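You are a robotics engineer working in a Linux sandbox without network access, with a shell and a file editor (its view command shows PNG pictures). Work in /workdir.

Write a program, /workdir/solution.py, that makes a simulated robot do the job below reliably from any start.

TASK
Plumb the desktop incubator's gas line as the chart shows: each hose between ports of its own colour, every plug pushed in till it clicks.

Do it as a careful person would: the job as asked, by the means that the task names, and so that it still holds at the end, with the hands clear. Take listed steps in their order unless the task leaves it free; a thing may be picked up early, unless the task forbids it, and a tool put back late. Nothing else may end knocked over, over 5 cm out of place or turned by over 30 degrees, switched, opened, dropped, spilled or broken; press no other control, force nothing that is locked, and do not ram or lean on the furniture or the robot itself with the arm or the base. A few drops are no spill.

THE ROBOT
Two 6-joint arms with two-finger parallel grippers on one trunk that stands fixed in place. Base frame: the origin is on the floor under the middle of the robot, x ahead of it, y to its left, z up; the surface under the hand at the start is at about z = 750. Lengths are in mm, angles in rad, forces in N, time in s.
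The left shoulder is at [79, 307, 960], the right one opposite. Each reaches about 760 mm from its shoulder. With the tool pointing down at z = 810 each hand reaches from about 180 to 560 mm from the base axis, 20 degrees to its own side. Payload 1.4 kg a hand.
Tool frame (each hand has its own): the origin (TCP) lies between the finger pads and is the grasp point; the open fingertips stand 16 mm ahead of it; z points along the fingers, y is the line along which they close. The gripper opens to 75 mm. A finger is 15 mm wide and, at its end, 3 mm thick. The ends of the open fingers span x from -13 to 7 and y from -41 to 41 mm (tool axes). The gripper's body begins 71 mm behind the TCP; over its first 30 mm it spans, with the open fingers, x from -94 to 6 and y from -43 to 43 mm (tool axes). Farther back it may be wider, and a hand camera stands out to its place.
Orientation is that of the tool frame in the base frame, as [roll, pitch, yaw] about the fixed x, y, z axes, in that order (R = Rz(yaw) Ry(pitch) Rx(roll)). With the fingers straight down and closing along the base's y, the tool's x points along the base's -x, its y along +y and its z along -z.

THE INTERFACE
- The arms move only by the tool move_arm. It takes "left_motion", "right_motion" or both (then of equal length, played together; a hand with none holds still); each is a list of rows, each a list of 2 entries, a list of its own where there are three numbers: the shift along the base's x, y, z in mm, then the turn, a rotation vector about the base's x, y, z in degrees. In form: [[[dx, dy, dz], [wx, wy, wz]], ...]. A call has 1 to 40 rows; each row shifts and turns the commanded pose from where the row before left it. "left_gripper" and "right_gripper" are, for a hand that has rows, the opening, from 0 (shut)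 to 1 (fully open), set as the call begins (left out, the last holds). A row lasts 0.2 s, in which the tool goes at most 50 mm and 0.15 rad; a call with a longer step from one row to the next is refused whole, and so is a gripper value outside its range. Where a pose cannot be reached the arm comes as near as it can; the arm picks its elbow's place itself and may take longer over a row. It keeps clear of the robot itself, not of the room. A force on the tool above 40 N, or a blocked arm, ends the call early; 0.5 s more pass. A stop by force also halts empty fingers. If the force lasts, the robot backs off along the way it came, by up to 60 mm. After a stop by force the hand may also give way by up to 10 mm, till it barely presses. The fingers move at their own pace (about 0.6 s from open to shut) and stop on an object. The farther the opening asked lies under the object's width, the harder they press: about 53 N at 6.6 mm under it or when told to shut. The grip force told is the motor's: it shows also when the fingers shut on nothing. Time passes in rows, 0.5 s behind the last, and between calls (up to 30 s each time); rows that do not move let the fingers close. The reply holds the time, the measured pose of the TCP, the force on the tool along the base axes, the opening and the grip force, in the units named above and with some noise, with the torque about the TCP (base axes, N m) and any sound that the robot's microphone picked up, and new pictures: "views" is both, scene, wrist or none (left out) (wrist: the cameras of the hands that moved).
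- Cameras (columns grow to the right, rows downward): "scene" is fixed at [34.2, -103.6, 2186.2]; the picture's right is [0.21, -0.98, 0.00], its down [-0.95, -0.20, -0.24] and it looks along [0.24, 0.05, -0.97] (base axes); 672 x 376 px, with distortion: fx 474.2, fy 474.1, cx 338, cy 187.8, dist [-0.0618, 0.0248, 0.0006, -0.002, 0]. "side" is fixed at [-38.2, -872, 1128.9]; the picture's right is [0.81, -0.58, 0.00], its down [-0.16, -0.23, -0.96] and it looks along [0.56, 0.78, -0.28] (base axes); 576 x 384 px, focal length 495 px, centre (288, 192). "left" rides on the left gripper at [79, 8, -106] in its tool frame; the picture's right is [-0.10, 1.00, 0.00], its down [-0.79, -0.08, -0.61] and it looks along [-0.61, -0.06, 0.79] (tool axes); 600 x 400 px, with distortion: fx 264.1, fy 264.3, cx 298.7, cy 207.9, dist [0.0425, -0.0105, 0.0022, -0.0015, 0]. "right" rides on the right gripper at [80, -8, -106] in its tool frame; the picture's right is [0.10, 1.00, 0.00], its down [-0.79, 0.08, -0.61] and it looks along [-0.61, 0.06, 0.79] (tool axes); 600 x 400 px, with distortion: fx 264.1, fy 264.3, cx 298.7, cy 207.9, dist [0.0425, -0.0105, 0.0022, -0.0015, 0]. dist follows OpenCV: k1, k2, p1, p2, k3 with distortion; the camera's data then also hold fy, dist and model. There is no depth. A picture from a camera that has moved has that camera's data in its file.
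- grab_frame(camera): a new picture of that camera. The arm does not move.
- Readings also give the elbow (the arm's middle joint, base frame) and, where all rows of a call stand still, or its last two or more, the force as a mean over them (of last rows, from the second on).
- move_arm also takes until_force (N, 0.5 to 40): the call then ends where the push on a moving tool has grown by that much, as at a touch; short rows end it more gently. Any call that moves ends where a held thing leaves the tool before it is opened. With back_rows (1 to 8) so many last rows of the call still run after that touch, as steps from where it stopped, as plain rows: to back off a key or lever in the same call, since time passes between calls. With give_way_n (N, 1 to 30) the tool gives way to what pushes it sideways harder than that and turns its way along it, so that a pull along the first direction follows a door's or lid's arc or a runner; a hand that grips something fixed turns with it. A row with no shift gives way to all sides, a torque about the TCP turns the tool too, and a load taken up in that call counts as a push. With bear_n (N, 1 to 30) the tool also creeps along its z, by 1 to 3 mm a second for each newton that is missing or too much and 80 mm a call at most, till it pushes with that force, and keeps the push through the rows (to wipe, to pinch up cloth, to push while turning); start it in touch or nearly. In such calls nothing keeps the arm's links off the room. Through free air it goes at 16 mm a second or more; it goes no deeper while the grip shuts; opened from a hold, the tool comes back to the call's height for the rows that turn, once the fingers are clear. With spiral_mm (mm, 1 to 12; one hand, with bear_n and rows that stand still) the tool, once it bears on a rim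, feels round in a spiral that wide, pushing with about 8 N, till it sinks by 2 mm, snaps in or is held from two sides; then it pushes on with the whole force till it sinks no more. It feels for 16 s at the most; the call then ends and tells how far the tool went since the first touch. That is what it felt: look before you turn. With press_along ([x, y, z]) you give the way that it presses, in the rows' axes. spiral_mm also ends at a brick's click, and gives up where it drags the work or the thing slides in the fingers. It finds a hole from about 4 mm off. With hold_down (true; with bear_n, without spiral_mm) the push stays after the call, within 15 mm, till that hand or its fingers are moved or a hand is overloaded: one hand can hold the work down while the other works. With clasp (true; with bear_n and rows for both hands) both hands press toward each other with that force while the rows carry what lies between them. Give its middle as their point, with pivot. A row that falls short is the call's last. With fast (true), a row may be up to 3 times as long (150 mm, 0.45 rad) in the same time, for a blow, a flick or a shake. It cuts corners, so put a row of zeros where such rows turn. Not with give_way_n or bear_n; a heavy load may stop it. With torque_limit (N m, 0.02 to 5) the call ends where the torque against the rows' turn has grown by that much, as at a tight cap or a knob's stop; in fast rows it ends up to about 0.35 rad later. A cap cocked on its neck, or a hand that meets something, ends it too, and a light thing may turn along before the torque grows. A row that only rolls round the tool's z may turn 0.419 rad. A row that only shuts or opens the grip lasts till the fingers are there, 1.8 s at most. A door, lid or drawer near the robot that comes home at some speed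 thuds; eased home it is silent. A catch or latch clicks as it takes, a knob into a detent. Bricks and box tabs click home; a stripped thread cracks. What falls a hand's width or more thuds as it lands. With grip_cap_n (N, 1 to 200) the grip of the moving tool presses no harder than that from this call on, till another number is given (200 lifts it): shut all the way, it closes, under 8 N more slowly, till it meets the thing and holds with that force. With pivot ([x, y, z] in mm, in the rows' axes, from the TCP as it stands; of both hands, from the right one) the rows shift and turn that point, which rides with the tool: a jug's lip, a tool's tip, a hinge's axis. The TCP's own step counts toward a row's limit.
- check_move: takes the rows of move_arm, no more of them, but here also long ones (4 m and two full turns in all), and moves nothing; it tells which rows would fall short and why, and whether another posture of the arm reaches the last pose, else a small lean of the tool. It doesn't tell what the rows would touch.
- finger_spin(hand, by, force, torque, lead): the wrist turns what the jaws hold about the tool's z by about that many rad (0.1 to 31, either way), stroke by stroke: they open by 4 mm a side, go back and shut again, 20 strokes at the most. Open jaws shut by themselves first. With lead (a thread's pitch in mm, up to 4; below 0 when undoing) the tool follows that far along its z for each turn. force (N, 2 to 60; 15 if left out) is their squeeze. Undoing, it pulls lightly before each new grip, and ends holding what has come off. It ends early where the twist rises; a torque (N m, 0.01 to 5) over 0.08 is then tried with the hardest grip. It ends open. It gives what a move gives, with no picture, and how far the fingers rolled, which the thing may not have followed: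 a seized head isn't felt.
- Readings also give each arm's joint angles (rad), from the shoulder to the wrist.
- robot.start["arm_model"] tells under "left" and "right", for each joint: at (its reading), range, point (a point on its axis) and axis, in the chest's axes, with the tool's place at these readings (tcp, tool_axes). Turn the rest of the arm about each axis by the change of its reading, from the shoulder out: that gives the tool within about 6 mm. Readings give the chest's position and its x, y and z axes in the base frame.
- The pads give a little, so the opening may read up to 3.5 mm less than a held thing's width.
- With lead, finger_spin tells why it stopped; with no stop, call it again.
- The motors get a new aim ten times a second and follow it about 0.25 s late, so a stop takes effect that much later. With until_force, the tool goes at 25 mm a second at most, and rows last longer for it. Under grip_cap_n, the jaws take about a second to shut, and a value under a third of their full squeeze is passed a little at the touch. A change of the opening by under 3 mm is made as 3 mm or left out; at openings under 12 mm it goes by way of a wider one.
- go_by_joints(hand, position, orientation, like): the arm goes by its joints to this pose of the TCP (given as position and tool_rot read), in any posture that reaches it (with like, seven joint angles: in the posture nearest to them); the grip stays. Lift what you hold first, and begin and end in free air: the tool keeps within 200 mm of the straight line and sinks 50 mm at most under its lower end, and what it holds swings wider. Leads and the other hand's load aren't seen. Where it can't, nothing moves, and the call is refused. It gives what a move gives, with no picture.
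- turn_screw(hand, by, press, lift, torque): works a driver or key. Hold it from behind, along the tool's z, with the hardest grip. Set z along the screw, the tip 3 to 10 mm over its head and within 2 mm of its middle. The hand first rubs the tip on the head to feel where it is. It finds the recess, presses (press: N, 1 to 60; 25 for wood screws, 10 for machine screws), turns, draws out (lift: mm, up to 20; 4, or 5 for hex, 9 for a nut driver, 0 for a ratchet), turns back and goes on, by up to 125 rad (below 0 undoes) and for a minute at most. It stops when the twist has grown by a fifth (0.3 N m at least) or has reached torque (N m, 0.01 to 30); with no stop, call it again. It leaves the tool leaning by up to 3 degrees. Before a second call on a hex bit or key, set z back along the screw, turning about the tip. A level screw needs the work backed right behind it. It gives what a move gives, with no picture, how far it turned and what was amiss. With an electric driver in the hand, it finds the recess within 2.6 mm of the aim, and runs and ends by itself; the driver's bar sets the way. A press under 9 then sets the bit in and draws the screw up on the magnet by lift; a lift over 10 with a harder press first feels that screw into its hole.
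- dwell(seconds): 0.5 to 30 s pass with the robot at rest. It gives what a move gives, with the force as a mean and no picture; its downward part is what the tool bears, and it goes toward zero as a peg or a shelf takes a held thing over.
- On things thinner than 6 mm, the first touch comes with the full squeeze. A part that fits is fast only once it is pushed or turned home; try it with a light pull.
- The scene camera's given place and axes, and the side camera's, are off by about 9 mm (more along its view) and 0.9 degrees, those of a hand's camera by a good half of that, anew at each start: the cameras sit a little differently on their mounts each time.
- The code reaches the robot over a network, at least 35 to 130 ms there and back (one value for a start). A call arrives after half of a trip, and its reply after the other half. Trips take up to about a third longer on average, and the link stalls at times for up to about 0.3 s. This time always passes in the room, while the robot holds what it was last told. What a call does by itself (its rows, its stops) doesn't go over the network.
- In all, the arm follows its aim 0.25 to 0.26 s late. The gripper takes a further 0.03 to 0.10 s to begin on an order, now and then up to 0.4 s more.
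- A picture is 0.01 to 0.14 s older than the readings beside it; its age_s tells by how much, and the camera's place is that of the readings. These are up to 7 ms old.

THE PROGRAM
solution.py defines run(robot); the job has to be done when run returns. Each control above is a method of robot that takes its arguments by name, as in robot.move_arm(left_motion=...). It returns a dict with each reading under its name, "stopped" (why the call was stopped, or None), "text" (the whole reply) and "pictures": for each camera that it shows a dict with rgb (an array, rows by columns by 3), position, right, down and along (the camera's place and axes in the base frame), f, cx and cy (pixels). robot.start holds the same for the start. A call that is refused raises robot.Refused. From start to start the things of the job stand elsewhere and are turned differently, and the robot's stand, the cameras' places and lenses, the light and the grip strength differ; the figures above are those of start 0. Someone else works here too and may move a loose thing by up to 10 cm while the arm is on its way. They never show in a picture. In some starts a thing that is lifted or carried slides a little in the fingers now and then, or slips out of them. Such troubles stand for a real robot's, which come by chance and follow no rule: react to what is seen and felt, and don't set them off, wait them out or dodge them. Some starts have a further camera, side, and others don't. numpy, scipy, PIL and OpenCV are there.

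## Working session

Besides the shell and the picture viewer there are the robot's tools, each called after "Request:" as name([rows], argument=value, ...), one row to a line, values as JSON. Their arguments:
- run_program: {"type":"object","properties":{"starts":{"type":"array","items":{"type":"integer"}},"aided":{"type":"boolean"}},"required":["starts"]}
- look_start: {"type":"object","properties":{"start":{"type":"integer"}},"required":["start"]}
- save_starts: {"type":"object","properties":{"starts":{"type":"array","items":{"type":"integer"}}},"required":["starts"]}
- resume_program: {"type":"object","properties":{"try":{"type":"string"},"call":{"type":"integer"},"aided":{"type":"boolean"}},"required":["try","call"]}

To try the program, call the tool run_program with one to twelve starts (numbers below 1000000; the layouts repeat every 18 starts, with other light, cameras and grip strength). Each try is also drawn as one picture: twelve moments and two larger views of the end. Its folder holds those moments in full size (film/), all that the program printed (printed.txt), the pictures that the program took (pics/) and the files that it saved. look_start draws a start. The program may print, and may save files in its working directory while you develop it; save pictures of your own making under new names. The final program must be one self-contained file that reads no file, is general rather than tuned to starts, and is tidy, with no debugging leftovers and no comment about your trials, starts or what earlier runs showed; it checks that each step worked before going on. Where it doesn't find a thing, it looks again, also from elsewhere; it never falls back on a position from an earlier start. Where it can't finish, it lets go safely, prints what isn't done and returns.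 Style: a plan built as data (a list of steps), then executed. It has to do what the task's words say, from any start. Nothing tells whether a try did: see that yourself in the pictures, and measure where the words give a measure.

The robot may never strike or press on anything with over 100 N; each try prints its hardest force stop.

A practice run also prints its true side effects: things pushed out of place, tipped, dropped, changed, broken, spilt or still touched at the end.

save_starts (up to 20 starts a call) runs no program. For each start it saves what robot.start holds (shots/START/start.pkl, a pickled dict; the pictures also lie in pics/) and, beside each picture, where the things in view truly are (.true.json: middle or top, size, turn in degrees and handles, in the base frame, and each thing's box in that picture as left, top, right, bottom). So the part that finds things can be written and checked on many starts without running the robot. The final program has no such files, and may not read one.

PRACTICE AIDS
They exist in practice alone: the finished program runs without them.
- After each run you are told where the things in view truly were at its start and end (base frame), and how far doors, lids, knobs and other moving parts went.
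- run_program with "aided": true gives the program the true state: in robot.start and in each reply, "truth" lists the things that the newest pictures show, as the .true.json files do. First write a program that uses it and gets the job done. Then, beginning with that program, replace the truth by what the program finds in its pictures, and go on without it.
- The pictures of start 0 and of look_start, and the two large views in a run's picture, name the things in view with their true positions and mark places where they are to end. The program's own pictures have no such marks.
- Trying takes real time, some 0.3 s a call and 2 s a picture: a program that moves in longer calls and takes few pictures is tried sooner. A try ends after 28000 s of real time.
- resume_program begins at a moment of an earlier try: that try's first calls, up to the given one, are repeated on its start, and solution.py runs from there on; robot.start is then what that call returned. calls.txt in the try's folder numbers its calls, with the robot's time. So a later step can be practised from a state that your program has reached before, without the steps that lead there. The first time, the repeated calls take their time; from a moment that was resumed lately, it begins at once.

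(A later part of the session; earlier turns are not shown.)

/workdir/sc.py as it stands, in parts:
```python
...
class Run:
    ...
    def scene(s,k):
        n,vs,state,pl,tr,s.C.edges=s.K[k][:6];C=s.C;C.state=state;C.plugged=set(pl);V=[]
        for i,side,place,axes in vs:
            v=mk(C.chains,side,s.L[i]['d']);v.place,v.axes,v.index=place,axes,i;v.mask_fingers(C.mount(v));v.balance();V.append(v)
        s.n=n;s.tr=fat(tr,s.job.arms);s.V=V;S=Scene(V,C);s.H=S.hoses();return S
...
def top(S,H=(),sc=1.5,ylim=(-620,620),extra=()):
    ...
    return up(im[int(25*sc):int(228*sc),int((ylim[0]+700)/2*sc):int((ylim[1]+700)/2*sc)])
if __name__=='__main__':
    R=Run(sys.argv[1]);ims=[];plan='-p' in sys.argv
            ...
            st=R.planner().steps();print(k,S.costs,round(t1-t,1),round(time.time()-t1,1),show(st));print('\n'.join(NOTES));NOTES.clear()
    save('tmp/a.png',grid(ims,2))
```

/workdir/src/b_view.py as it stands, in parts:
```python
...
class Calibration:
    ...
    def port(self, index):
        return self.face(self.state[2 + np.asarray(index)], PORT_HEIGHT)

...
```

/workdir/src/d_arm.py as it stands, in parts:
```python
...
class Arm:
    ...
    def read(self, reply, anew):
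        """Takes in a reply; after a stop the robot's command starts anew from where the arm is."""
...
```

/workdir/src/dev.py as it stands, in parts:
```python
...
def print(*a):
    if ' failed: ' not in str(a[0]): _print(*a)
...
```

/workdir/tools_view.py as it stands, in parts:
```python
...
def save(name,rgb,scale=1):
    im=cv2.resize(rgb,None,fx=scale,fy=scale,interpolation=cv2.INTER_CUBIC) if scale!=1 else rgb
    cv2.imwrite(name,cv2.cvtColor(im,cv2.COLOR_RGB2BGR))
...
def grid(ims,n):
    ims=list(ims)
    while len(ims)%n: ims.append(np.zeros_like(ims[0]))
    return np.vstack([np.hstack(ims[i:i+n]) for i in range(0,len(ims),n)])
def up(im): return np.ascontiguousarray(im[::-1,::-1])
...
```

Request:
run_program(starts=[101,103,104,107,109,111,113,115,118,120])

```text
start 101: the program ran to its end; ended at 1747 s after 556 calls; force stops 0; side effects: none; picture: runs/027_start101/film.png
truly, at the start (base frame, mm): black gas hose middle [348.0, 319.0, 753.0]; black hose plug middle [442.0, 387.0, 758.0], turned -69.0 degrees; black hose plug middle [463.0, 331.0, 758.0], turned -69.0 degrees; black gas hose middle [258.0, 86.0, 757.0]; black hose plug middle [366.0, 61.0, 758.0], turned 86.0 degrees; black hose plug middle [350.0, 35.0, 760.0], turned 51.0 degrees; yellow gas hose middle [292.0, 151.0, 753.0]; yellow hose plug middle [383.0, 224.0, 758.0], turned -66.0 degrees; yellow hose plug middle [410.0, 173.0, 758.0], turned -67.0 degrees; blue gas hose middle [260.0, -18.0, 753.0]; blue hose plug middle [378.0, -6.0, 758.0], turned -99.0 degrees; blue hose plug middle [369.0, -66.0, 758.0], turned -99.0 degrees; green gas hose middle [279.0, -143.0, 753.0]; green hose plug middle [394.0, -131.0, 758.0], turned -99.0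 degrees; green hose plug middle [385.0, -190.0, 758.0], turned -99.0 degrees; blue gas hose middle [341.0, -501.0, 753.0]
truly, at the end (base frame, mm): black gas hose middle [378.0, 319.0, 767.0]; black hose plug middle [486.0, 355.0, 790.0], turned -90.0 degrees; black hose plug middle [485.0, 277.0, 789.0], turned -88.0 degrees; black gas hose middle [377.0, 173.0, 778.0]; black hose plug middle [485.0, 160.0, 790.0], turned 90.0 degrees; black hose plug middle [485.0, 222.0, 790.0], turned 90.0 degrees; yellow gas hose middle [378.0, 34.0, 771.0]; yellow hose plug middle [485.0, 113.0, 789.0], turned -89.0 degrees; yellow hose plug middle [486.0, -50.0, 790.0], turned -90.0 degrees; blue gas hose middle [381.0, -29.0, 768.0]; blue hose plug middle [485.0, 66.0, 790.0], turned -88.0 degrees; blue hose plug middle [486.0, -123.0, 790.0], turned -91.0 degrees; green gas hose middle [394.0, -105.0, 773.0]; green hose plug middle [485.0, 19.0, 789.0], turned -89.0 degrees; green hose plug middle [486.0, -228.0, 790.0], turned -92.0 degrees; blue gas hose middle [385.0, -271.0, 775.0]
Every plug has clicked into its port.
real 2654 cpu 508 MB 236

start 103: the program ran to its end; ended at 961 s after 338 calls; force stops 2, the hardest at 40 N; side effects: none; picture: runs/027_start103/film.png
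truly, at the start (base frame, mm): black gas hose middle [355.0, 372.0, 753.0]; black hose plug middle [457.0, 426.0, 758.0], turned -77.0 degrees; black hose plug middle [471.0, 367.0, 758.0], turned -77.0 degrees; black gas hose middle [363.0, 129.0, 753.0]; black hose plug middle [470.0, 173.0, 758.0], turned -83.0 degrees; black hose plug middle [478.0, 113.0, 758.0], turned -83.0 degrees; yellow gas hose middle [285.0, 153.0, 755.0]; yellow hose plug middle [396.0, 194.0, 758.0], turned -84.0 degrees; yellow hose plug middle [402.0, 139.0, 758.0], turned -85.0 degrees; blue gas hose middle [366.0, -2.0, 753.0]; blue hose plug middle [485.0, 2.0, 758.0], turned -103.0 degrees; blue hose plug middle [472.0, -56.0, 758.0], turned -103.0 degrees; green gas hose middle [349.0, -161.0, 753.0]; green hose plug middle [448.0, -101.0, 758.0], turned -73.0 degrees; green hose plug middle [465.0, -158.0, 758.0], turned -73.0 degrees; blue gas hose middle [409.0, -431.0, 753.0]
truly, at the end (base frame, mm): black gas hose middle [426.0, 368.0, 770.0]; black hose plug middle [536.0, 405.0, 790.0], turned -90.0 degrees; black hose plug middle [535.0, 328.0, 789.0], turned -89.0 degrees; black gas hose middle [425.0, 240.0, 770.0]; black hose plug middle [535.0, 272.0, 789.0], turned -89.0 degrees; black hose plug middle [535.0, 210.0, 789.0], turned -89.0 degrees; yellow gas hose middle [427.0, 79.0, 773.0]; yellow hose plug middle [536.0, 163.0, 790.0], turned -90.0 degrees; yellow hose plug middle [535.0, 0.0, 790.0], turned -90.0 degrees; blue gas hose middle [430.0, 22.0, 769.0]; blue hose plug middle [535.0, 117.0, 789.0], turned -89.0 degrees; blue hose plug middle [535.0, -73.0, 789.0], turned -91.0 degrees; green gas hose middle [444.0, -54.0, 773.0]; green hose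 plug middle [535.0, 69.0, 790.0], turned -88.0 degrees; green hose plug middle [535.0, -179.0, 789.0], turned -91.0 degrees; blue gas hose middle [462.0, -221.0, 779.0]
Every plug has clicked into its port.
real 1461 cpu 225 MB 236

start 104: the program ran to its end; ended at 998 s after 337 calls; force stops 0; side effects: none; picture: runs/027_start104/film.png
truly, at the start (base frame, mm): black gas hose middle [393.0, 407.0, 753.0]; black hose plug middle [497.0, 459.0, 758.0], turned -78.0 degrees; black hose plug middle [509.0, 401.0, 758.0], turned -78.0 degrees; black gas hose middle [371.0, 141.0, 753.0]; black hose plug middle [477.0, 187.0, 758.0], turned -82.0 degrees; black hose plug middle [486.0, 128.0, 758.0], turned -82.0 degrees; yellow gas hose middle [297.0, 257.0, 753.0]; yellow hose plug middle [410.0, 293.0, 758.0], turned -86.0 degrees; yellow hose plug middle [413.0, 233.0, 758.0], turned -86.0 degrees; blue gas hose middle [379.0, 19.0, 753.0]; blue hose plug middle [492.0, 58.0, 758.0], turned -85.0 degrees; blue hose plug middle [496.0, -2.0, 758.0], turned -86.0 degrees; green gas hose middle [291.0, -67.0, 753.0]; green hose plug middle [407.0, -58.0, 758.0], turned -101.0 degrees; green hose plug middle [395.0, -117.0, 758.0], turned -101.0 degrees; blue gas hose middle [374.0, -305.0, 753.0]
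truly, at the end (base frame, mm): black gas hose middle [425.0, 418.0, 771.0]; black hose plug middle [536.0, 455.0, 789.0], turned -90.0 degrees; black hose plug middle [534.0, 378.0, 790.0], turned -90.0 degrees; black gas hose middle [426.0, 291.0, 770.0]; black hose plug middle [536.0, 322.0, 790.0], turned -90.0 degrees; black hose plug middle [535.0, 260.0, 789.0], turned -90.0 degrees; yellow gas hose middle [427.0, 129.0, 771.0]; yellow hose plug middle [534.0, 213.0, 789.0], turned -90.0 degrees; yellow hose plug middle [535.0, 50.0, 789.0], turned -90.0 degrees; blue gas hose middle [430.0, 73.0, 770.0]; blue hose plug middle [536.0, 167.0, 790.0], turned -89.0 degrees; blue hose plug middle [536.0, -23.0, 790.0], turned -90.0 degrees; green gas hose middle [444.0, -3.0, 773.0]; green hose plug middle [536.0, 120.0, 790.0], turned -89.0 degrees; green hose plug middle [535.0, -128.0, 789.0], turned -91.0 degrees; blue gas hose middle [435.0, -170.0, 770.0]
Every plug has clicked into its port.
real 1530 cpu 249 MB 236

start 107: the program ran to its end; ended at 1018 s after 346 calls; force stops 0; side effects: none; picture: runs/027_start107/film.png
truly, at the start (base frame, mm): black gas hose middle [294.0, 436.0, 753.0]; black hose plug middle [409.0, 441.0, 758.0], turned -102.0 degrees; black hose plug middle [397.0, 383.0, 758.0], turned -102.0 degrees; black gas hose middle [257.0, 61.0, 757.0]; black hose plug middle [339.0, 143.0, 758.0], turned -60.0 degrees; black hose plug middle [368.0, 92.0, 759.0], turned -61.0 degrees; yellow gas hose middle [297.0, 263.0, 753.0]; yellow hose plug middle [416.0, 255.0, 758.0], turned -108.0 degrees; yellow hose plug middle [397.0, 198.0, 758.0], turned -108.0 degrees; blue gas hose middle [271.0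, 35.0, 753.0]; blue hose plug middle [395.0, 33.0, 758.0], turned -104.0 degrees; blue hose plug middle [369.0, -22.0, 758.0], turned -101.0 degrees; green gas hose middle [253.0, -80.0, 753.0]; green hose plug middle [364.0, -111.0, 758.0], turned -121.0 degrees; green hose plug middle [334.0, -163.0, 758.0], turned -121.0 degrees; blue gas hose middle [342.0, -363.0, 753.0]
truly, at the end (base frame, mm): black gas hose middle [376.0, 366.0, 771.0]; black hose plug middle [486.0, 405.0, 790.0], turned -89.0 degrees; black hose plug middle [486.0, 328.0, 790.0], turned -89.0 degrees; black gas hose middle [376.0, 241.0, 770.0]; black hose plug middle [486.0, 272.0, 790.0], turned -90.0 degrees; black hose plug middle [485.0, 210.0, 789.0], turned -91.0 degrees; yellow gas hose middle [377.0, 79.0, 771.0]; yellow hose plug middle [485.0, 163.0, 789.0], turned -90.0 degrees; yellow hose plug middle [485.0, 0.0, 789.0], turned -90.0 degrees; blue gas hose middle [380.0, 23.0, 770.0]; blue hose plug middle [485.0, 116.0, 789.0], turned -88.0 degrees; blue hose plug middle [485.0, -73.0, 789.0], turned -91.0 degrees; green gas hose middle [394.0, -53.0, 774.0]; green hose plug middle [486.0, 70.0, 790.0], turned -89.0 degrees; green hose plug middle [486.0, -179.0, 790.0], turned -91.0 degrees; blue gas hose middle [385.0, -220.0, 774.0]
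Every plug has clicked into its port.
real 1555 cpu 228 MB 237

start 109: the program ran to its end; ended at 1101 s after 366 calls; force stops 2, the hardest at 40 N; side effects: none; picture: runs/027_start109/film.png
truly, at the start (base frame, mm): black gas hose middle [356.0, 394.0, 753.0]; black hose plug middle [470.0, 375.0, 758.0], turned -115.0 degrees; black hose plug middle [445.0, 320.0, 758.0], turned -115.0 degrees; black gas hose middle [298.0, 77.0, 756.0]; black hose plug middle [375.0, 157.0, 758.0], turned -61.0 degrees; black hose plug middle [406.0, 120.0, 759.0], turned -52.0 degrees; yellow gas hose middle [332.0, 223.0, 753.0]; yellow hose plug middle [444.0, 262.0, 758.0], turned -85.0 degrees; yellow hose plug middle [449.0, 202.0, 758.0], turned -85.0 degrees; blue gas hose middle [312.0, 45.0, 755.0]; blue hose plug middle [432.0, 39.0, 758.0], turned -110.0 degrees; blue hose plug middle [404.0, -39.0, 758.0], turned -120.0 degrees; green gas hose middle [332.0, -58.0, 753.0]; green hose plug middle [446.0, -80.0, 758.0], turned -116.0 degrees; green hose plug middle [420.0, -134.0, 758.0], turned -116.0 degrees; blue gas hose middle [361.0, -438.0, 753.0]
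truly, at the end (base frame, mm): black gas hose middle [426.0, 366.0, 771.0]; black hose plug middle [536.0, 405.0, 790.0], turned -90.0 degrees; black hose plug middle [536.0, 328.0, 789.0], turned -90.0 degrees; black gas hose middle [430.0, 258.0, 768.0]; black hose plug middle [536.0, 272.0, 790.0], turned -90.0 degrees; black hose plug middle [535.0, 210.0, 789.0], turned -89.0 degrees; yellow gas hose middle [427.0, 81.0, 770.0]; yellow hose plug middle [535.0, 163.0, 789.0], turned -89.0 degrees; yellow hose plug middle [536.0, 0.0, 790.0], turned -91.0 degrees; blue gas hose middle [430.0, 23.0, 771.0]; blue hose plug middle [536.0, 117.0, 790.0], turned -90.0 degrees; blue hose plug middle [535.0, -72.0, 790.0], turned -92.0 degrees; green gas hose middle [443.0, -54.0, 779.0]; green hose plug middle [536.0, 70.0, 790.0], turned -89.0 degrees; green hose plug middle [535.0, -178.0, 790.0], turned -92.0 degrees; blue gas hose middle [441.0, -243.0, 773.0]
Every plug has clicked into its port.
real 1713 cpu 276 MB 236

start 111: the program ran to its end; ended at 1132 s after 377 calls; force stops 0; side effects: none; picture: runs/027_start111/film.png
truly, at the start (base frame, mm): black gas hose middle [311.0, 493.0, 753.0]; black hose plug middle [421.0, 457.0, 758.0], turned -123.0 degrees; black hose plug middle [388.0, 407.0, 758.0], turned -123.0 degrees; black gas hose middle [378.0, 204.0, 753.0]; black hose plug middle [497.0, 225.0, 758.0], turned -116.0 degrees; black hose plug middle [471.0, 171.0, 758.0], turned -116.0 degrees; yellow gas hose middle [310.0, 250.0, 753.0]; yellow hose plug middle [412.0, 311.0, 758.0], turned -73.0 degrees; yellow hose plug middle [429.0, 254.0, 758.0], turned -74.0 degrees; blue gas hose middle [342.0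, 51.0, 753.0]; blue hose plug middle [445.0, 109.0, 758.0], turned -75.0 degrees; blue hose plug middle [460.0, 51.0, 758.0], turned -75.0 degrees; green gas hose middle [257.0, -201.0, 752.0]; green hose plug middle [355.0, -140.0, 758.0], turned -73.0 degrees; green hose plug middle [373.0, -198.0, 759.0], turned -74.0 degrees; blue gas hose middle [396.0, -284.0, 753.0]
truly, at the end (base frame, mm): black gas hose middle [426.0, 415.0, 771.0]; black hose plug middle [536.0, 455.0, 790.0], turned -90.0 degrees; black hose plug middle [536.0, 378.0, 790.0], turned -90.0 degrees; black gas hose middle [437.0, 253.0, 770.0]; black hose plug middle [535.0, 322.0, 789.0], turned -91.0 degrees; black hose plug middle [536.0, 260.0, 790.0], turned -90.0 degrees; yellow gas hose middle [453.0, 116.0, 780.0]; yellow hose plug middle [535.0, 213.0, 789.0], turned -90.0 degrees; yellow hose plug middle [536.0, 50.0, 790.0], turned -91.0 degrees; blue gas hose middle [430.0, 73.0, 769.0]; blue hose plug middle [535.0, 167.0, 789.0], turned -89.0 degrees; blue hose plug middle [535.0, -23.0, 790.0], turned -91.0 degrees; green gas hose middle [432.0, -266.0, 769.0]; green hose plug middle [534.0, -177.0, 789.0], turned -91.0 degrees; green hose plug middle [536.0, -352.0, 790.0], turned -90.0 degrees; blue gas hose middle [446.0, -163.0, 807.0]
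Every plug has clicked into its port.
real 1794 cpu 298 MB 237

start 113: the program ran to its end; ended at 1398 s after 457 calls; force stops 1, the hardest at 40 N; side effects: none; picture: runs/027_start113/film.png
truly, at the start (base frame, mm): black gas hose middle [282.0, 414.0, 753.0]; black hose plug middle [397.0, 409.0, 758.0], turned -108.0 degrees; black hose plug middle [379.0, 351.0, 758.0], turned -108.0 degrees; black gas hose middle [359.0, 91.0, 753.0]; black hose plug middle [440.0, 173.0, 758.0], turned -60.0 degrees; black hose plug middle [470.0, 121.0, 758.0], turned -60.0 degrees; yellow gas hose middle [341.0, 305.0, 753.0]; yellow hose plug middle [459.0, 292.0, 758.0], turned -111.0 degrees; yellow hose plug middle [438.0, 236.0, 758.0], turned -111.0 degrees; blue gas hose middle [364.0, -64.0, 756.0]; blue hose plug middle [416.0, 37.0, 758.0], turned -46.0 degrees; blue hose plug middle [466.0, 5.0, 758.0], turned -43.0 degrees; green gas hose middle [377.0, -95.0, 755.0]; green hose plug middle [493.0, -78.0, 759.0], turned -94.0 degrees; green hose plug middle [483.0, -109.0, 758.0], turned -80.0 degrees; blue gas hose middle [407.0, -404.0, 753.0]
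truly, at the end (base frame, mm): black gas hose middle [426.0, 365.0, 770.0]; black hose plug middle [535.0, 405.0, 789.0], turned -91.0 degrees; black hose plug middle [536.0, 328.0, 790.0], turned -90.0 degrees; black gas hose middle [426.0, 240.0, 771.0]; black hose plug middle [536.0, 272.0, 790.0], turned -90.0 degrees; black hose plug middle [536.0, 210.0, 790.0], turned -90.0 degrees; yellow gas hose middle [428.0, 81.0, 772.0]; yellow hose plug middle [536.0, 163.0, 790.0], turned -90.0 degrees; yellow hose plug middle [535.0, 0.0, 790.0], turned -90.0 degrees; blue gas hose middle [432.0, 25.0, 767.0]; blue hose plug middle [536.0, 117.0, 790.0], turned -89.0 degrees; blue hose plug middle [535.0, -72.0, 789.0], turned -91.0 degrees; green gas hose middle [447.0, -52.0, 771.0]; green hose plug middle [535.0, 70.0, 789.0], turned -88.0 degrees; green hose plug middle [535.0, -178.0, 789.0], turned -93.0 degrees; blue gas hose middle [462.0, -222.0, 780.0]
Every plug has clicked into its port.
real 2117 cpu 369 MB 235

start 115: the program ran to its end; ended at 1202 s after 395 calls; force stops 2, the hardest at 40 N; side effects: none; picture: runs/027_start115/film.png
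truly, at the start (base frame, mm): black gas hose middle [364.0, 514.0, 753.0]; black hose plug middle [480.0, 517.0, 758.0], turned -104.0 degrees; black hose plug middle [465.0, 459.0, 758.0], turned -104.0 degrees; black gas hose middle [355.0, 227.0, 753.0]; black hose plug middle [466.0, 261.0, 758.0], turned -88.0 degrees; black hose plug middle [468.0, 201.0, 758.0], turned -88.0 degrees; yellow gas hose middle [315.0, 383.0, 753.0]; yellow hose plug middle [432.0, 363.0, 758.0], turned -115.0 degrees; yellow hose plug middle [407.0, 308.0, 758.0], turned -115.0 degrees; blue gas hose middle [299.0, 29.0, 753.0]; blue hose plug middle [374.0, 123.0, 758.0], turned -55.0 degrees; blue hose plug middle [406.0, 77.0, 758.0], turned -50.0 degrees; green gas hose middle [368.0, 23.0, 755.0]; green hose plug middle [482.0, 3.0, 758.0], turned -117.0 degrees; green hose plug middle [457.0, -53.0, 758.0], turned -116.0 degrees; blue gas hose middle [412.0, -414.0, 753.0]
truly, at the end (base frame, mm): black gas hose middle [426.0, 467.0, 771.0]; black hose plug middle [536.0, 505.0, 790.0], turned -90.0 degrees; black hose plug middle [536.0, 428.0, 790.0], turned -90.0 degrees; black gas hose middle [426.0, 343.0, 770.0]; black hose plug middle [536.0, 372.0, 790.0], turned -90.0 degrees; black hose plug middle [535.0, 310.0, 789.0], turned -90.0 degrees; yellow gas hose middle [427.0, 180.0, 771.0]; yellow hose plug middle [535.0, 263.0, 789.0], turned -89.0 degrees; yellow hose plug middle [536.0, 100.0, 790.0], turned -90.0 degrees; blue gas hose middle [430.0, 123.0, 770.0]; blue hose plug middle [535.0, 216.0, 789.0], turned -88.0 degrees; blue hose plug middle [536.0, 27.0, 790.0], turned -91.0 degrees; green gas hose middle [445.0, 46.0, 770.0]; green hose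 plug middle [536.0, 170.0, 790.0], turned -89.0 degrees; green hose plug middle [535.0, -78.0, 790.0], turned -93.0 degrees; blue gas hose middle [436.0, -121.0, 770.0]
Every plug has clicked into its port.
real 1889 cpu 352 MB 236

start 118: the program ran to its end; ended at 1190 s after 387 calls; force stops 0; side effects: none; picture: runs/027_start118/film.png
truly, at the start (base frame, mm): black gas hose middle [331.0, 390.0, 753.0]; black hose plug middle [437.0, 437.0, 758.0], turned -81.0 degrees; black hose plug middle [446.0, 377.0, 758.0], turned -82.0 degrees; black gas hose middle [325.0, 105.0, 755.0]; black hose plug middle [428.0, 131.0, 758.0], turned 115.0 degrees; black hose plug middle [435.0, 101.0, 760.0], turned 78.0 degrees; yellow gas hose middle [366.0, 234.0, 753.0]; yellow hose plug middle [469.0, 297.0, 758.0], turned -71.0 degrees; yellow hose plug middle [482.0, 239.0, 758.0], turned -71.0 degrees; blue gas hose middle [377.0, -38.0, 753.0]; blue hose plug middle [490.0, -1.0, 758.0], turned -87.0 degrees; blue hose plug middle [493.0, -60.0, 758.0], turned -88.0 degrees; green gas hose middle [290.0, -121.0, 754.0]; green hose plug middle [398.0, -128.0, 758.0], turned -108.0 degrees; green hose plug middle [400.0, -154.0, 759.0], turned -98.0 degrees; blue gas hose middle [360.0, -475.0, 753.0]
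truly, at the end (base frame, mm): black gas hose middle [425.0, 369.0, 770.0]; black hose plug middle [536.0, 405.0, 790.0], turned -90.0 degrees; black hose plug middle [534.0, 328.0, 789.0], turned -90.0 degrees; black gas hose middle [426.0, 240.0, 776.0]; black hose plug middle [536.0, 210.0, 789.0], turned 91.0 degrees; black hose plug middle [536.0, 272.0, 790.0], turned 90.0 degrees; yellow gas hose middle [447.0, 72.0, 780.0]; yellow hose plug middle [535.0, 162.0, 790.0], turned -87.0 degrees; yellow hose plug middle [535.0, 0.0, 789.0], turned -91.0 degrees; blue gas hose middle [431.0, 22.0, 769.0]; blue hose plug middle [536.0, 117.0, 790.0], turned -89.0 degrees; blue hose plug middle [536.0, -73.0, 790.0], turned -91.0 degrees; green gas hose middle [444.0, -53.0, 774.0]; green hose plug middle [535.0, 69.0, 790.0], turned -87.0 degrees; green hose plug middle [536.0, -179.0, 790.0], turned -91.0 degrees; blue gas hose middle [436.0, -221.0, 771.0]
Every plug has clicked into its port.
real 1823 cpu 310 MB 237

start 120: the program ran to its end; ended at 886 s after 317 calls; force stops 1, the hardest at 40 N; side effects: none; picture: runs/027_start120/film.png
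truly, at the start (base frame, mm): black gas hose middle [292.0, 354.0, 753.0]; black hose plug middle [376.0, 434.0, 758.0], turned -62.0 degrees; black hose plug middle [404.0, 381.0, 758.0], turned -62.0 degrees; black gas hose middle [306.0, 168.0, 753.0]; black hose plug middle [422.0, 178.0, 758.0], turned -100.0 degrees; black hose plug middle [411.0, 119.0, 758.0], turned -100.0 degrees; yellow gas hose middle [346.0, 247.0, 753.0]; yellow hose plug middle [455.0, 294.0, 758.0], turned -81.0 degrees; yellow hose plug middle [465.0, 235.0, 758.0], turned -81.0 degrees; blue gas hose middle [345.0, -21.0, 755.0]; blue hose plug middle [421.0, 70.0, 758.0], turned -54.0 degrees; blue hose plug middle [456.0, 24.0, 759.0], turned -56.0 degrees; green gas hose middle [387.0, -38.0, 754.0]; green hose plug middle [503.0, -42.0, 758.0], turned -107.0 degrees; green hose plug middle [485.0, -99.0, 758.0], turned -106.0 degrees; blue gas hose middle [341.0, -297.0, 755.0]
truly, at the end (base frame, mm): black gas hose middle [426.0, 415.0, 769.0]; black hose plug middle [535.0, 455.0, 789.0], turned -90.0 degrees; black hose plug middle [535.0, 378.0, 789.0], turned -90.0 degrees; black gas hose middle [426.0, 291.0, 770.0]; black hose plug middle [536.0, 322.0, 790.0], turned -90.0 degrees; black hose plug middle [535.0, 260.0, 789.0], turned -90.0 degrees; yellow gas hose middle [427.0, 130.0, 772.0]; yellow hose plug middle [536.0, 213.0, 789.0], turned -90.0 degrees; yellow hose plug middle [536.0, 50.0, 790.0], turned -91.0 degrees; blue gas hose middle [430.0, 73.0, 770.0]; blue hose plug middle [535.0, 167.0, 789.0], turned -89.0 degrees; blue hose plug middle [535.0, -22.0, 791.0], turned -92.0 degrees; green gas hose middle [444.0, -4.0, 776.0]; green hose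 plug middle [536.0, 120.0, 790.0], turned -89.0 degrees; green hose plug middle [536.0, -129.0, 790.0], turned -91.0 degrees; blue gas hose middle [434.0, -170.0, 776.0]
Every plug has clicked into its port.
real 1301 cpu 192 MB 236
```

```bash
cd /workdir; cp -r src tmp/src_v5; cat > fin.py <<'E'
# final top views of runs
exec(open('sc.py').read().split("if __name__")[0])
ims=[]
for name in sys.argv[1:]:
    R=Run(name);S=R.scene(len(R.K)-1);y=R.C.port(0)[1];im=top(S,(),sc=1,ylim=(y-880,y+60));im=cv2.resize(im[:150],(480,153));cv2.putText(im,f'{name[9:]}:{len(R.K)-1}',(4,148),0,.5,(255,0,0),1);ims.append(im);print(name,max(sum(S.costs.values(),[])),end='; ')
save('tmp/a.png',grid(ims,3))
E
python3 fin.py $(ls runs | grep ^027); for s in $(ls runs | grep ^027); do echo; echo == $s; python3 nn.py $s -s | grep -E "LAY|X\(|entry|skew|LOST|HEARD|STUCK" | sed -E 's/ part \[[^]]*\]//; s/ pre0.[0-9]*//; s/ +/ /g; s/ \]/]/g; s/P26 P31 P36/PPP/g' | cut -c1-120; done
```

```text
027_start101 5; 027_start103 65; 027_start104 4; 027_start107 11; 027_start109 5; 027_start111 97; 027_start113 66; 027_start115 7; 027_start118 93; 027_start120 5; 
== 027_start101
[148] black L [350 37] -37 link 5 lean 0 g3 LAY [436 228] 0 h105
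[201] blue R [428 -427] 23 link 4 g3 LAY [435 -66] -26
[236] blue R [466 -230] -3 link 4 g2 LAY [431 -364] -25
[272] black L [436 233] 14 gap 38 skew 0.45 g30 X(hold)
[287] yellow L [395 165] 14 link 5 lean 0 g3 LAY [433 -68] -34 h105
[305] black L [453 96] 31 entry (-8+0j)/dip10 >fOUT PPP*
[333] black L [433 291] 71 link 3 entry (-8+0j) g0 X(hold)
[353] black L [462 262] 58 lean 37 gap 38 skew -0.45 entry (-8+0j)/dip20 X("in way")
[373] black L [467 262] 41 link 8 g1 LAY [449 140] -36
[391] black L [465 241] 18 link 7 g2 LAY [415 110] -41 h118
[408] black L [441 270] 37 entry (-8+0j) >sIN P26*
[430] yellow R [448 -4] -4 entry (-8-7j)/dip10 g0 X(hold)
[448] yellow L [394 142] 44 link 3 g3 LAY [424 105] 7
[483] yellow L [440 -21] 19 entry (-8+0j)/dip10 >gas check IN L38 PPP L38 PPP L39 PPP L38 PPP L39 PPP X(the plug did not
[534] yellow R [433 -31] 8 entry (-8+0j)/dip10 >gas check IN L38 P26*

== 027_start103
[230] yellow L [394 239] 38 link 5 g3 LAY [481 0] -7 h105
[311] blue R [499 -358] -51 gap 38 skew 0.45 entry (-8+0j) >hA OUT P26 P31*

== 027_start104
[171] green R [384 -96] -75 gap 38 skew 0.45 >hB IN L34 P26*
[244] yellow L [396 258] 63 link 3 g3 LAY [469 201] 34
[280] blue R [462 -292] -4 link 8 lean 0 g3 LAY [405 -151] 16 h150

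== 027_start107
[167] green R [344 -146] -79 gap 38 skew 0.45 >hB IN P26 P31*
[253] green R [414 -341] -32 entry (-8+0j) >iB L29 P26*
[276] yellow L [409 183] -19 lean 0 entry (-8-7j) LAY [417 147] 2

== 027_start109
[250] green R [476 -318] -22 entry (-8+7j)/dip10 >iB L34 PPP P26*
[285] black L [391 139] 37 link 5 lean 0 g3 LAY [468 271] 7 h105
[322] black L [410 95] 53 link 7 g2 LAY [472 203] -31
[339] black L [478 259] 47 entry (-8-7j) >sIN P26 P31*

== 027_start111
[118] green R [494 -169] -33 LAY [486 78] -16
[153] green R [500 -121] -83 gap 38 skew 0.45 >hB IN P26 P31*
[253] black L [505 217] -21 entry (-8+0j) >fOUT +100 P26*
[276] black L [489 189] -51 link 3 g3 LAY [491 230] -45
[315] green R [417 -42] 21 link 3 g3 LAY [461 -366] -6
[353] green R [376 -217] 67 gap 38 skew -0.45 >hB OUT L35?1.43 PPP*

== 027_start113
[68] black L [434 161] 27/dip10 >fOUT L26 PPP L21 X(the plug has turned in the fingers)
[175] green R [445 -131] -38 link 3 g3 LAY [449 -193] -9
[210] green R [476 -99] -53 link 8 g3 LAY [487 9] 52
[227] green R [542 -112] -30 link 4 entry (-8+7j) g0 X(hold)
[248] green R [496 -118] -23 entry (-8+0j) >sB P26 P31*
[274] yellow L [432 226] -23 link 6 lean 0 g3 LAY [467 -14] -34 h132
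[290] black L [376 344] -19 >fIN STOP X(held back)
[331] yellow L [394 268] 83 link 3 flip g3 LAY [407 142] 61
[429] blue R [487 -383] -53 gap 38 skew 0.45 entry (-8+0j) >hA OUT P26 P31*

== 027_start115
[171] blue R [451 -177] -45 entry (-8+0j)>iA P26 P31*
[246] blue R [393 155] 97 link 9 g3 LAY [416 36] 65 h150
[262] blue L [346 49] 58 gap 38 skew -0.45 >sA P26 P31*
[282] blue L [376 65] -61 link 3 g3 LAY [464 40] -27
[320] yellow L [395 308] -22 link 5 lean 0 g3 LAY [470 92] -34 h105
[357] yellow L [404 320] 64 link 3 g3 LAY [471 265] 34

== 027_start118
[69] black L [429 105] -8 link 5 lean 0 g3 LAY [458 187] -10 h105
[188] green R [450 -199] 22 link 4 g3 LAY [470 -143] -41
[227] blue R [452 -419] 15 entry (-8+0j) >hA OUT P26 P31*
[295] yellow L [479 235] 57 gap 38 skew 0.45 >gas check IN P26*
[314] black L [483 153] 43 link 5 lean 0 g3 LAY [432 260] 8 h105
[331] black L [436 280] 49 link 5 g3 LAY [463 203] -2 h105

== 027_start120
[196] yellow L [473 224] 8 gap 26 entry (-8+0j) >gas check IN -50 P26 P31*
```

View /workdir/tmp/a.png

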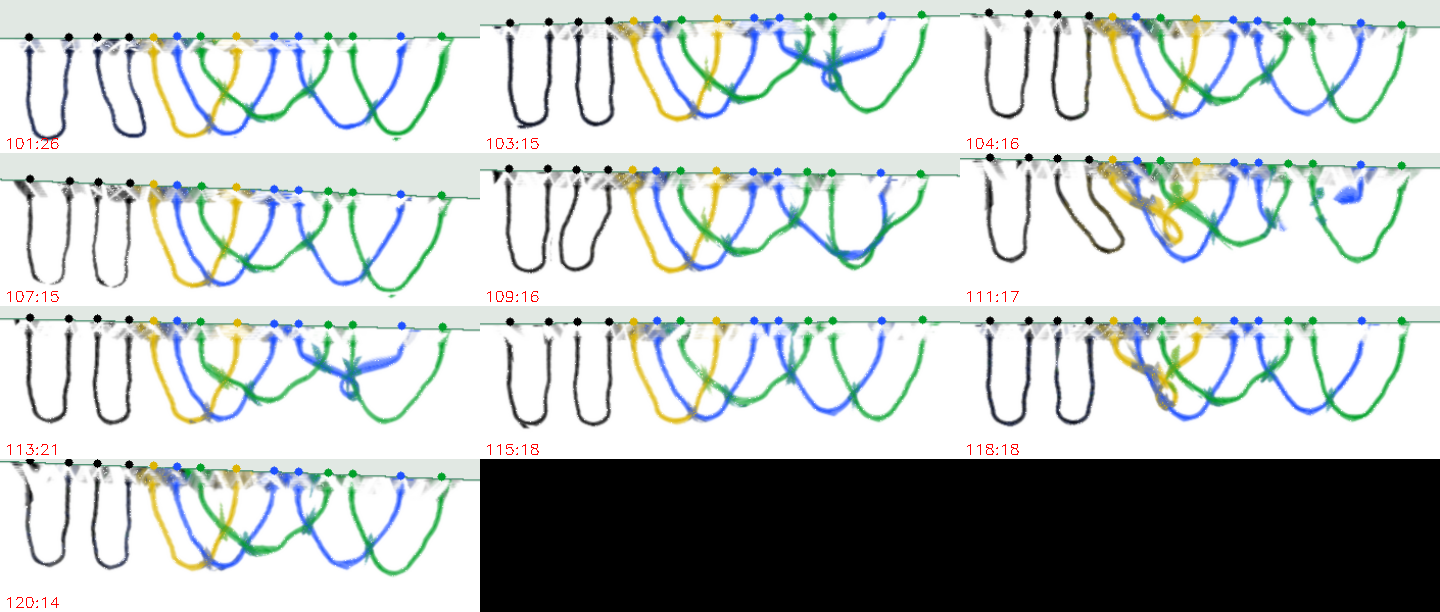

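```bash
cd /workdir && cat > lastv.py <<'E'
# raw pictures of the last scan nearest to a y: RUN:y ...
exec(open('sc.py').read().split("if __name__")[0])
ims=[]
for a in sys.argv[1:]:
    name,y=a.split(':');R=Run(name);i,side,place,_=min(R.K[-1][1],key=lambda v:abs(v[2][1]-float(y)))
    im=up(R.L[i]['d']['pictures'][side]['rgb'][:260,50:550]);cv2.putText(im,a[9:],(4,250),0,.6,(255,0,0),2);ims.append(im)
save('tmp/a.png',grid(ims,3))
E
python3 lastv.py 027_start111:-210 027_start111:-70 027_start111:70 027_start103:-210 027_start113:-210 027_start118:70; python3 nn.py 027_start111 -s | grep -E "blue|yellow"; python3 nn.py 027_start113 -s | grep -E "fIN|STOP"
```

```text
[72] blue L [465 42] 13 >hA IN P26 P31 P36 P26*
[100] blue L [458 100 ] 42 >sA L34 P26*
[173] blue R [507 -272] -7 >hA OUT P26*
[192] blue R [470 -269] -51 >iA P26 P31*
[215] yellow L [421 303] 15 >sTEST -50 P26*
[233] yellow L [498 264] 66 >gas check IN L38 P26*
[290] black L [376 344] -19 pre0.89 >fIN STOP X(held back)
[367] black L [374 347] -23 lean 37 pre0.85 >fIN L35 P26 P31*
```

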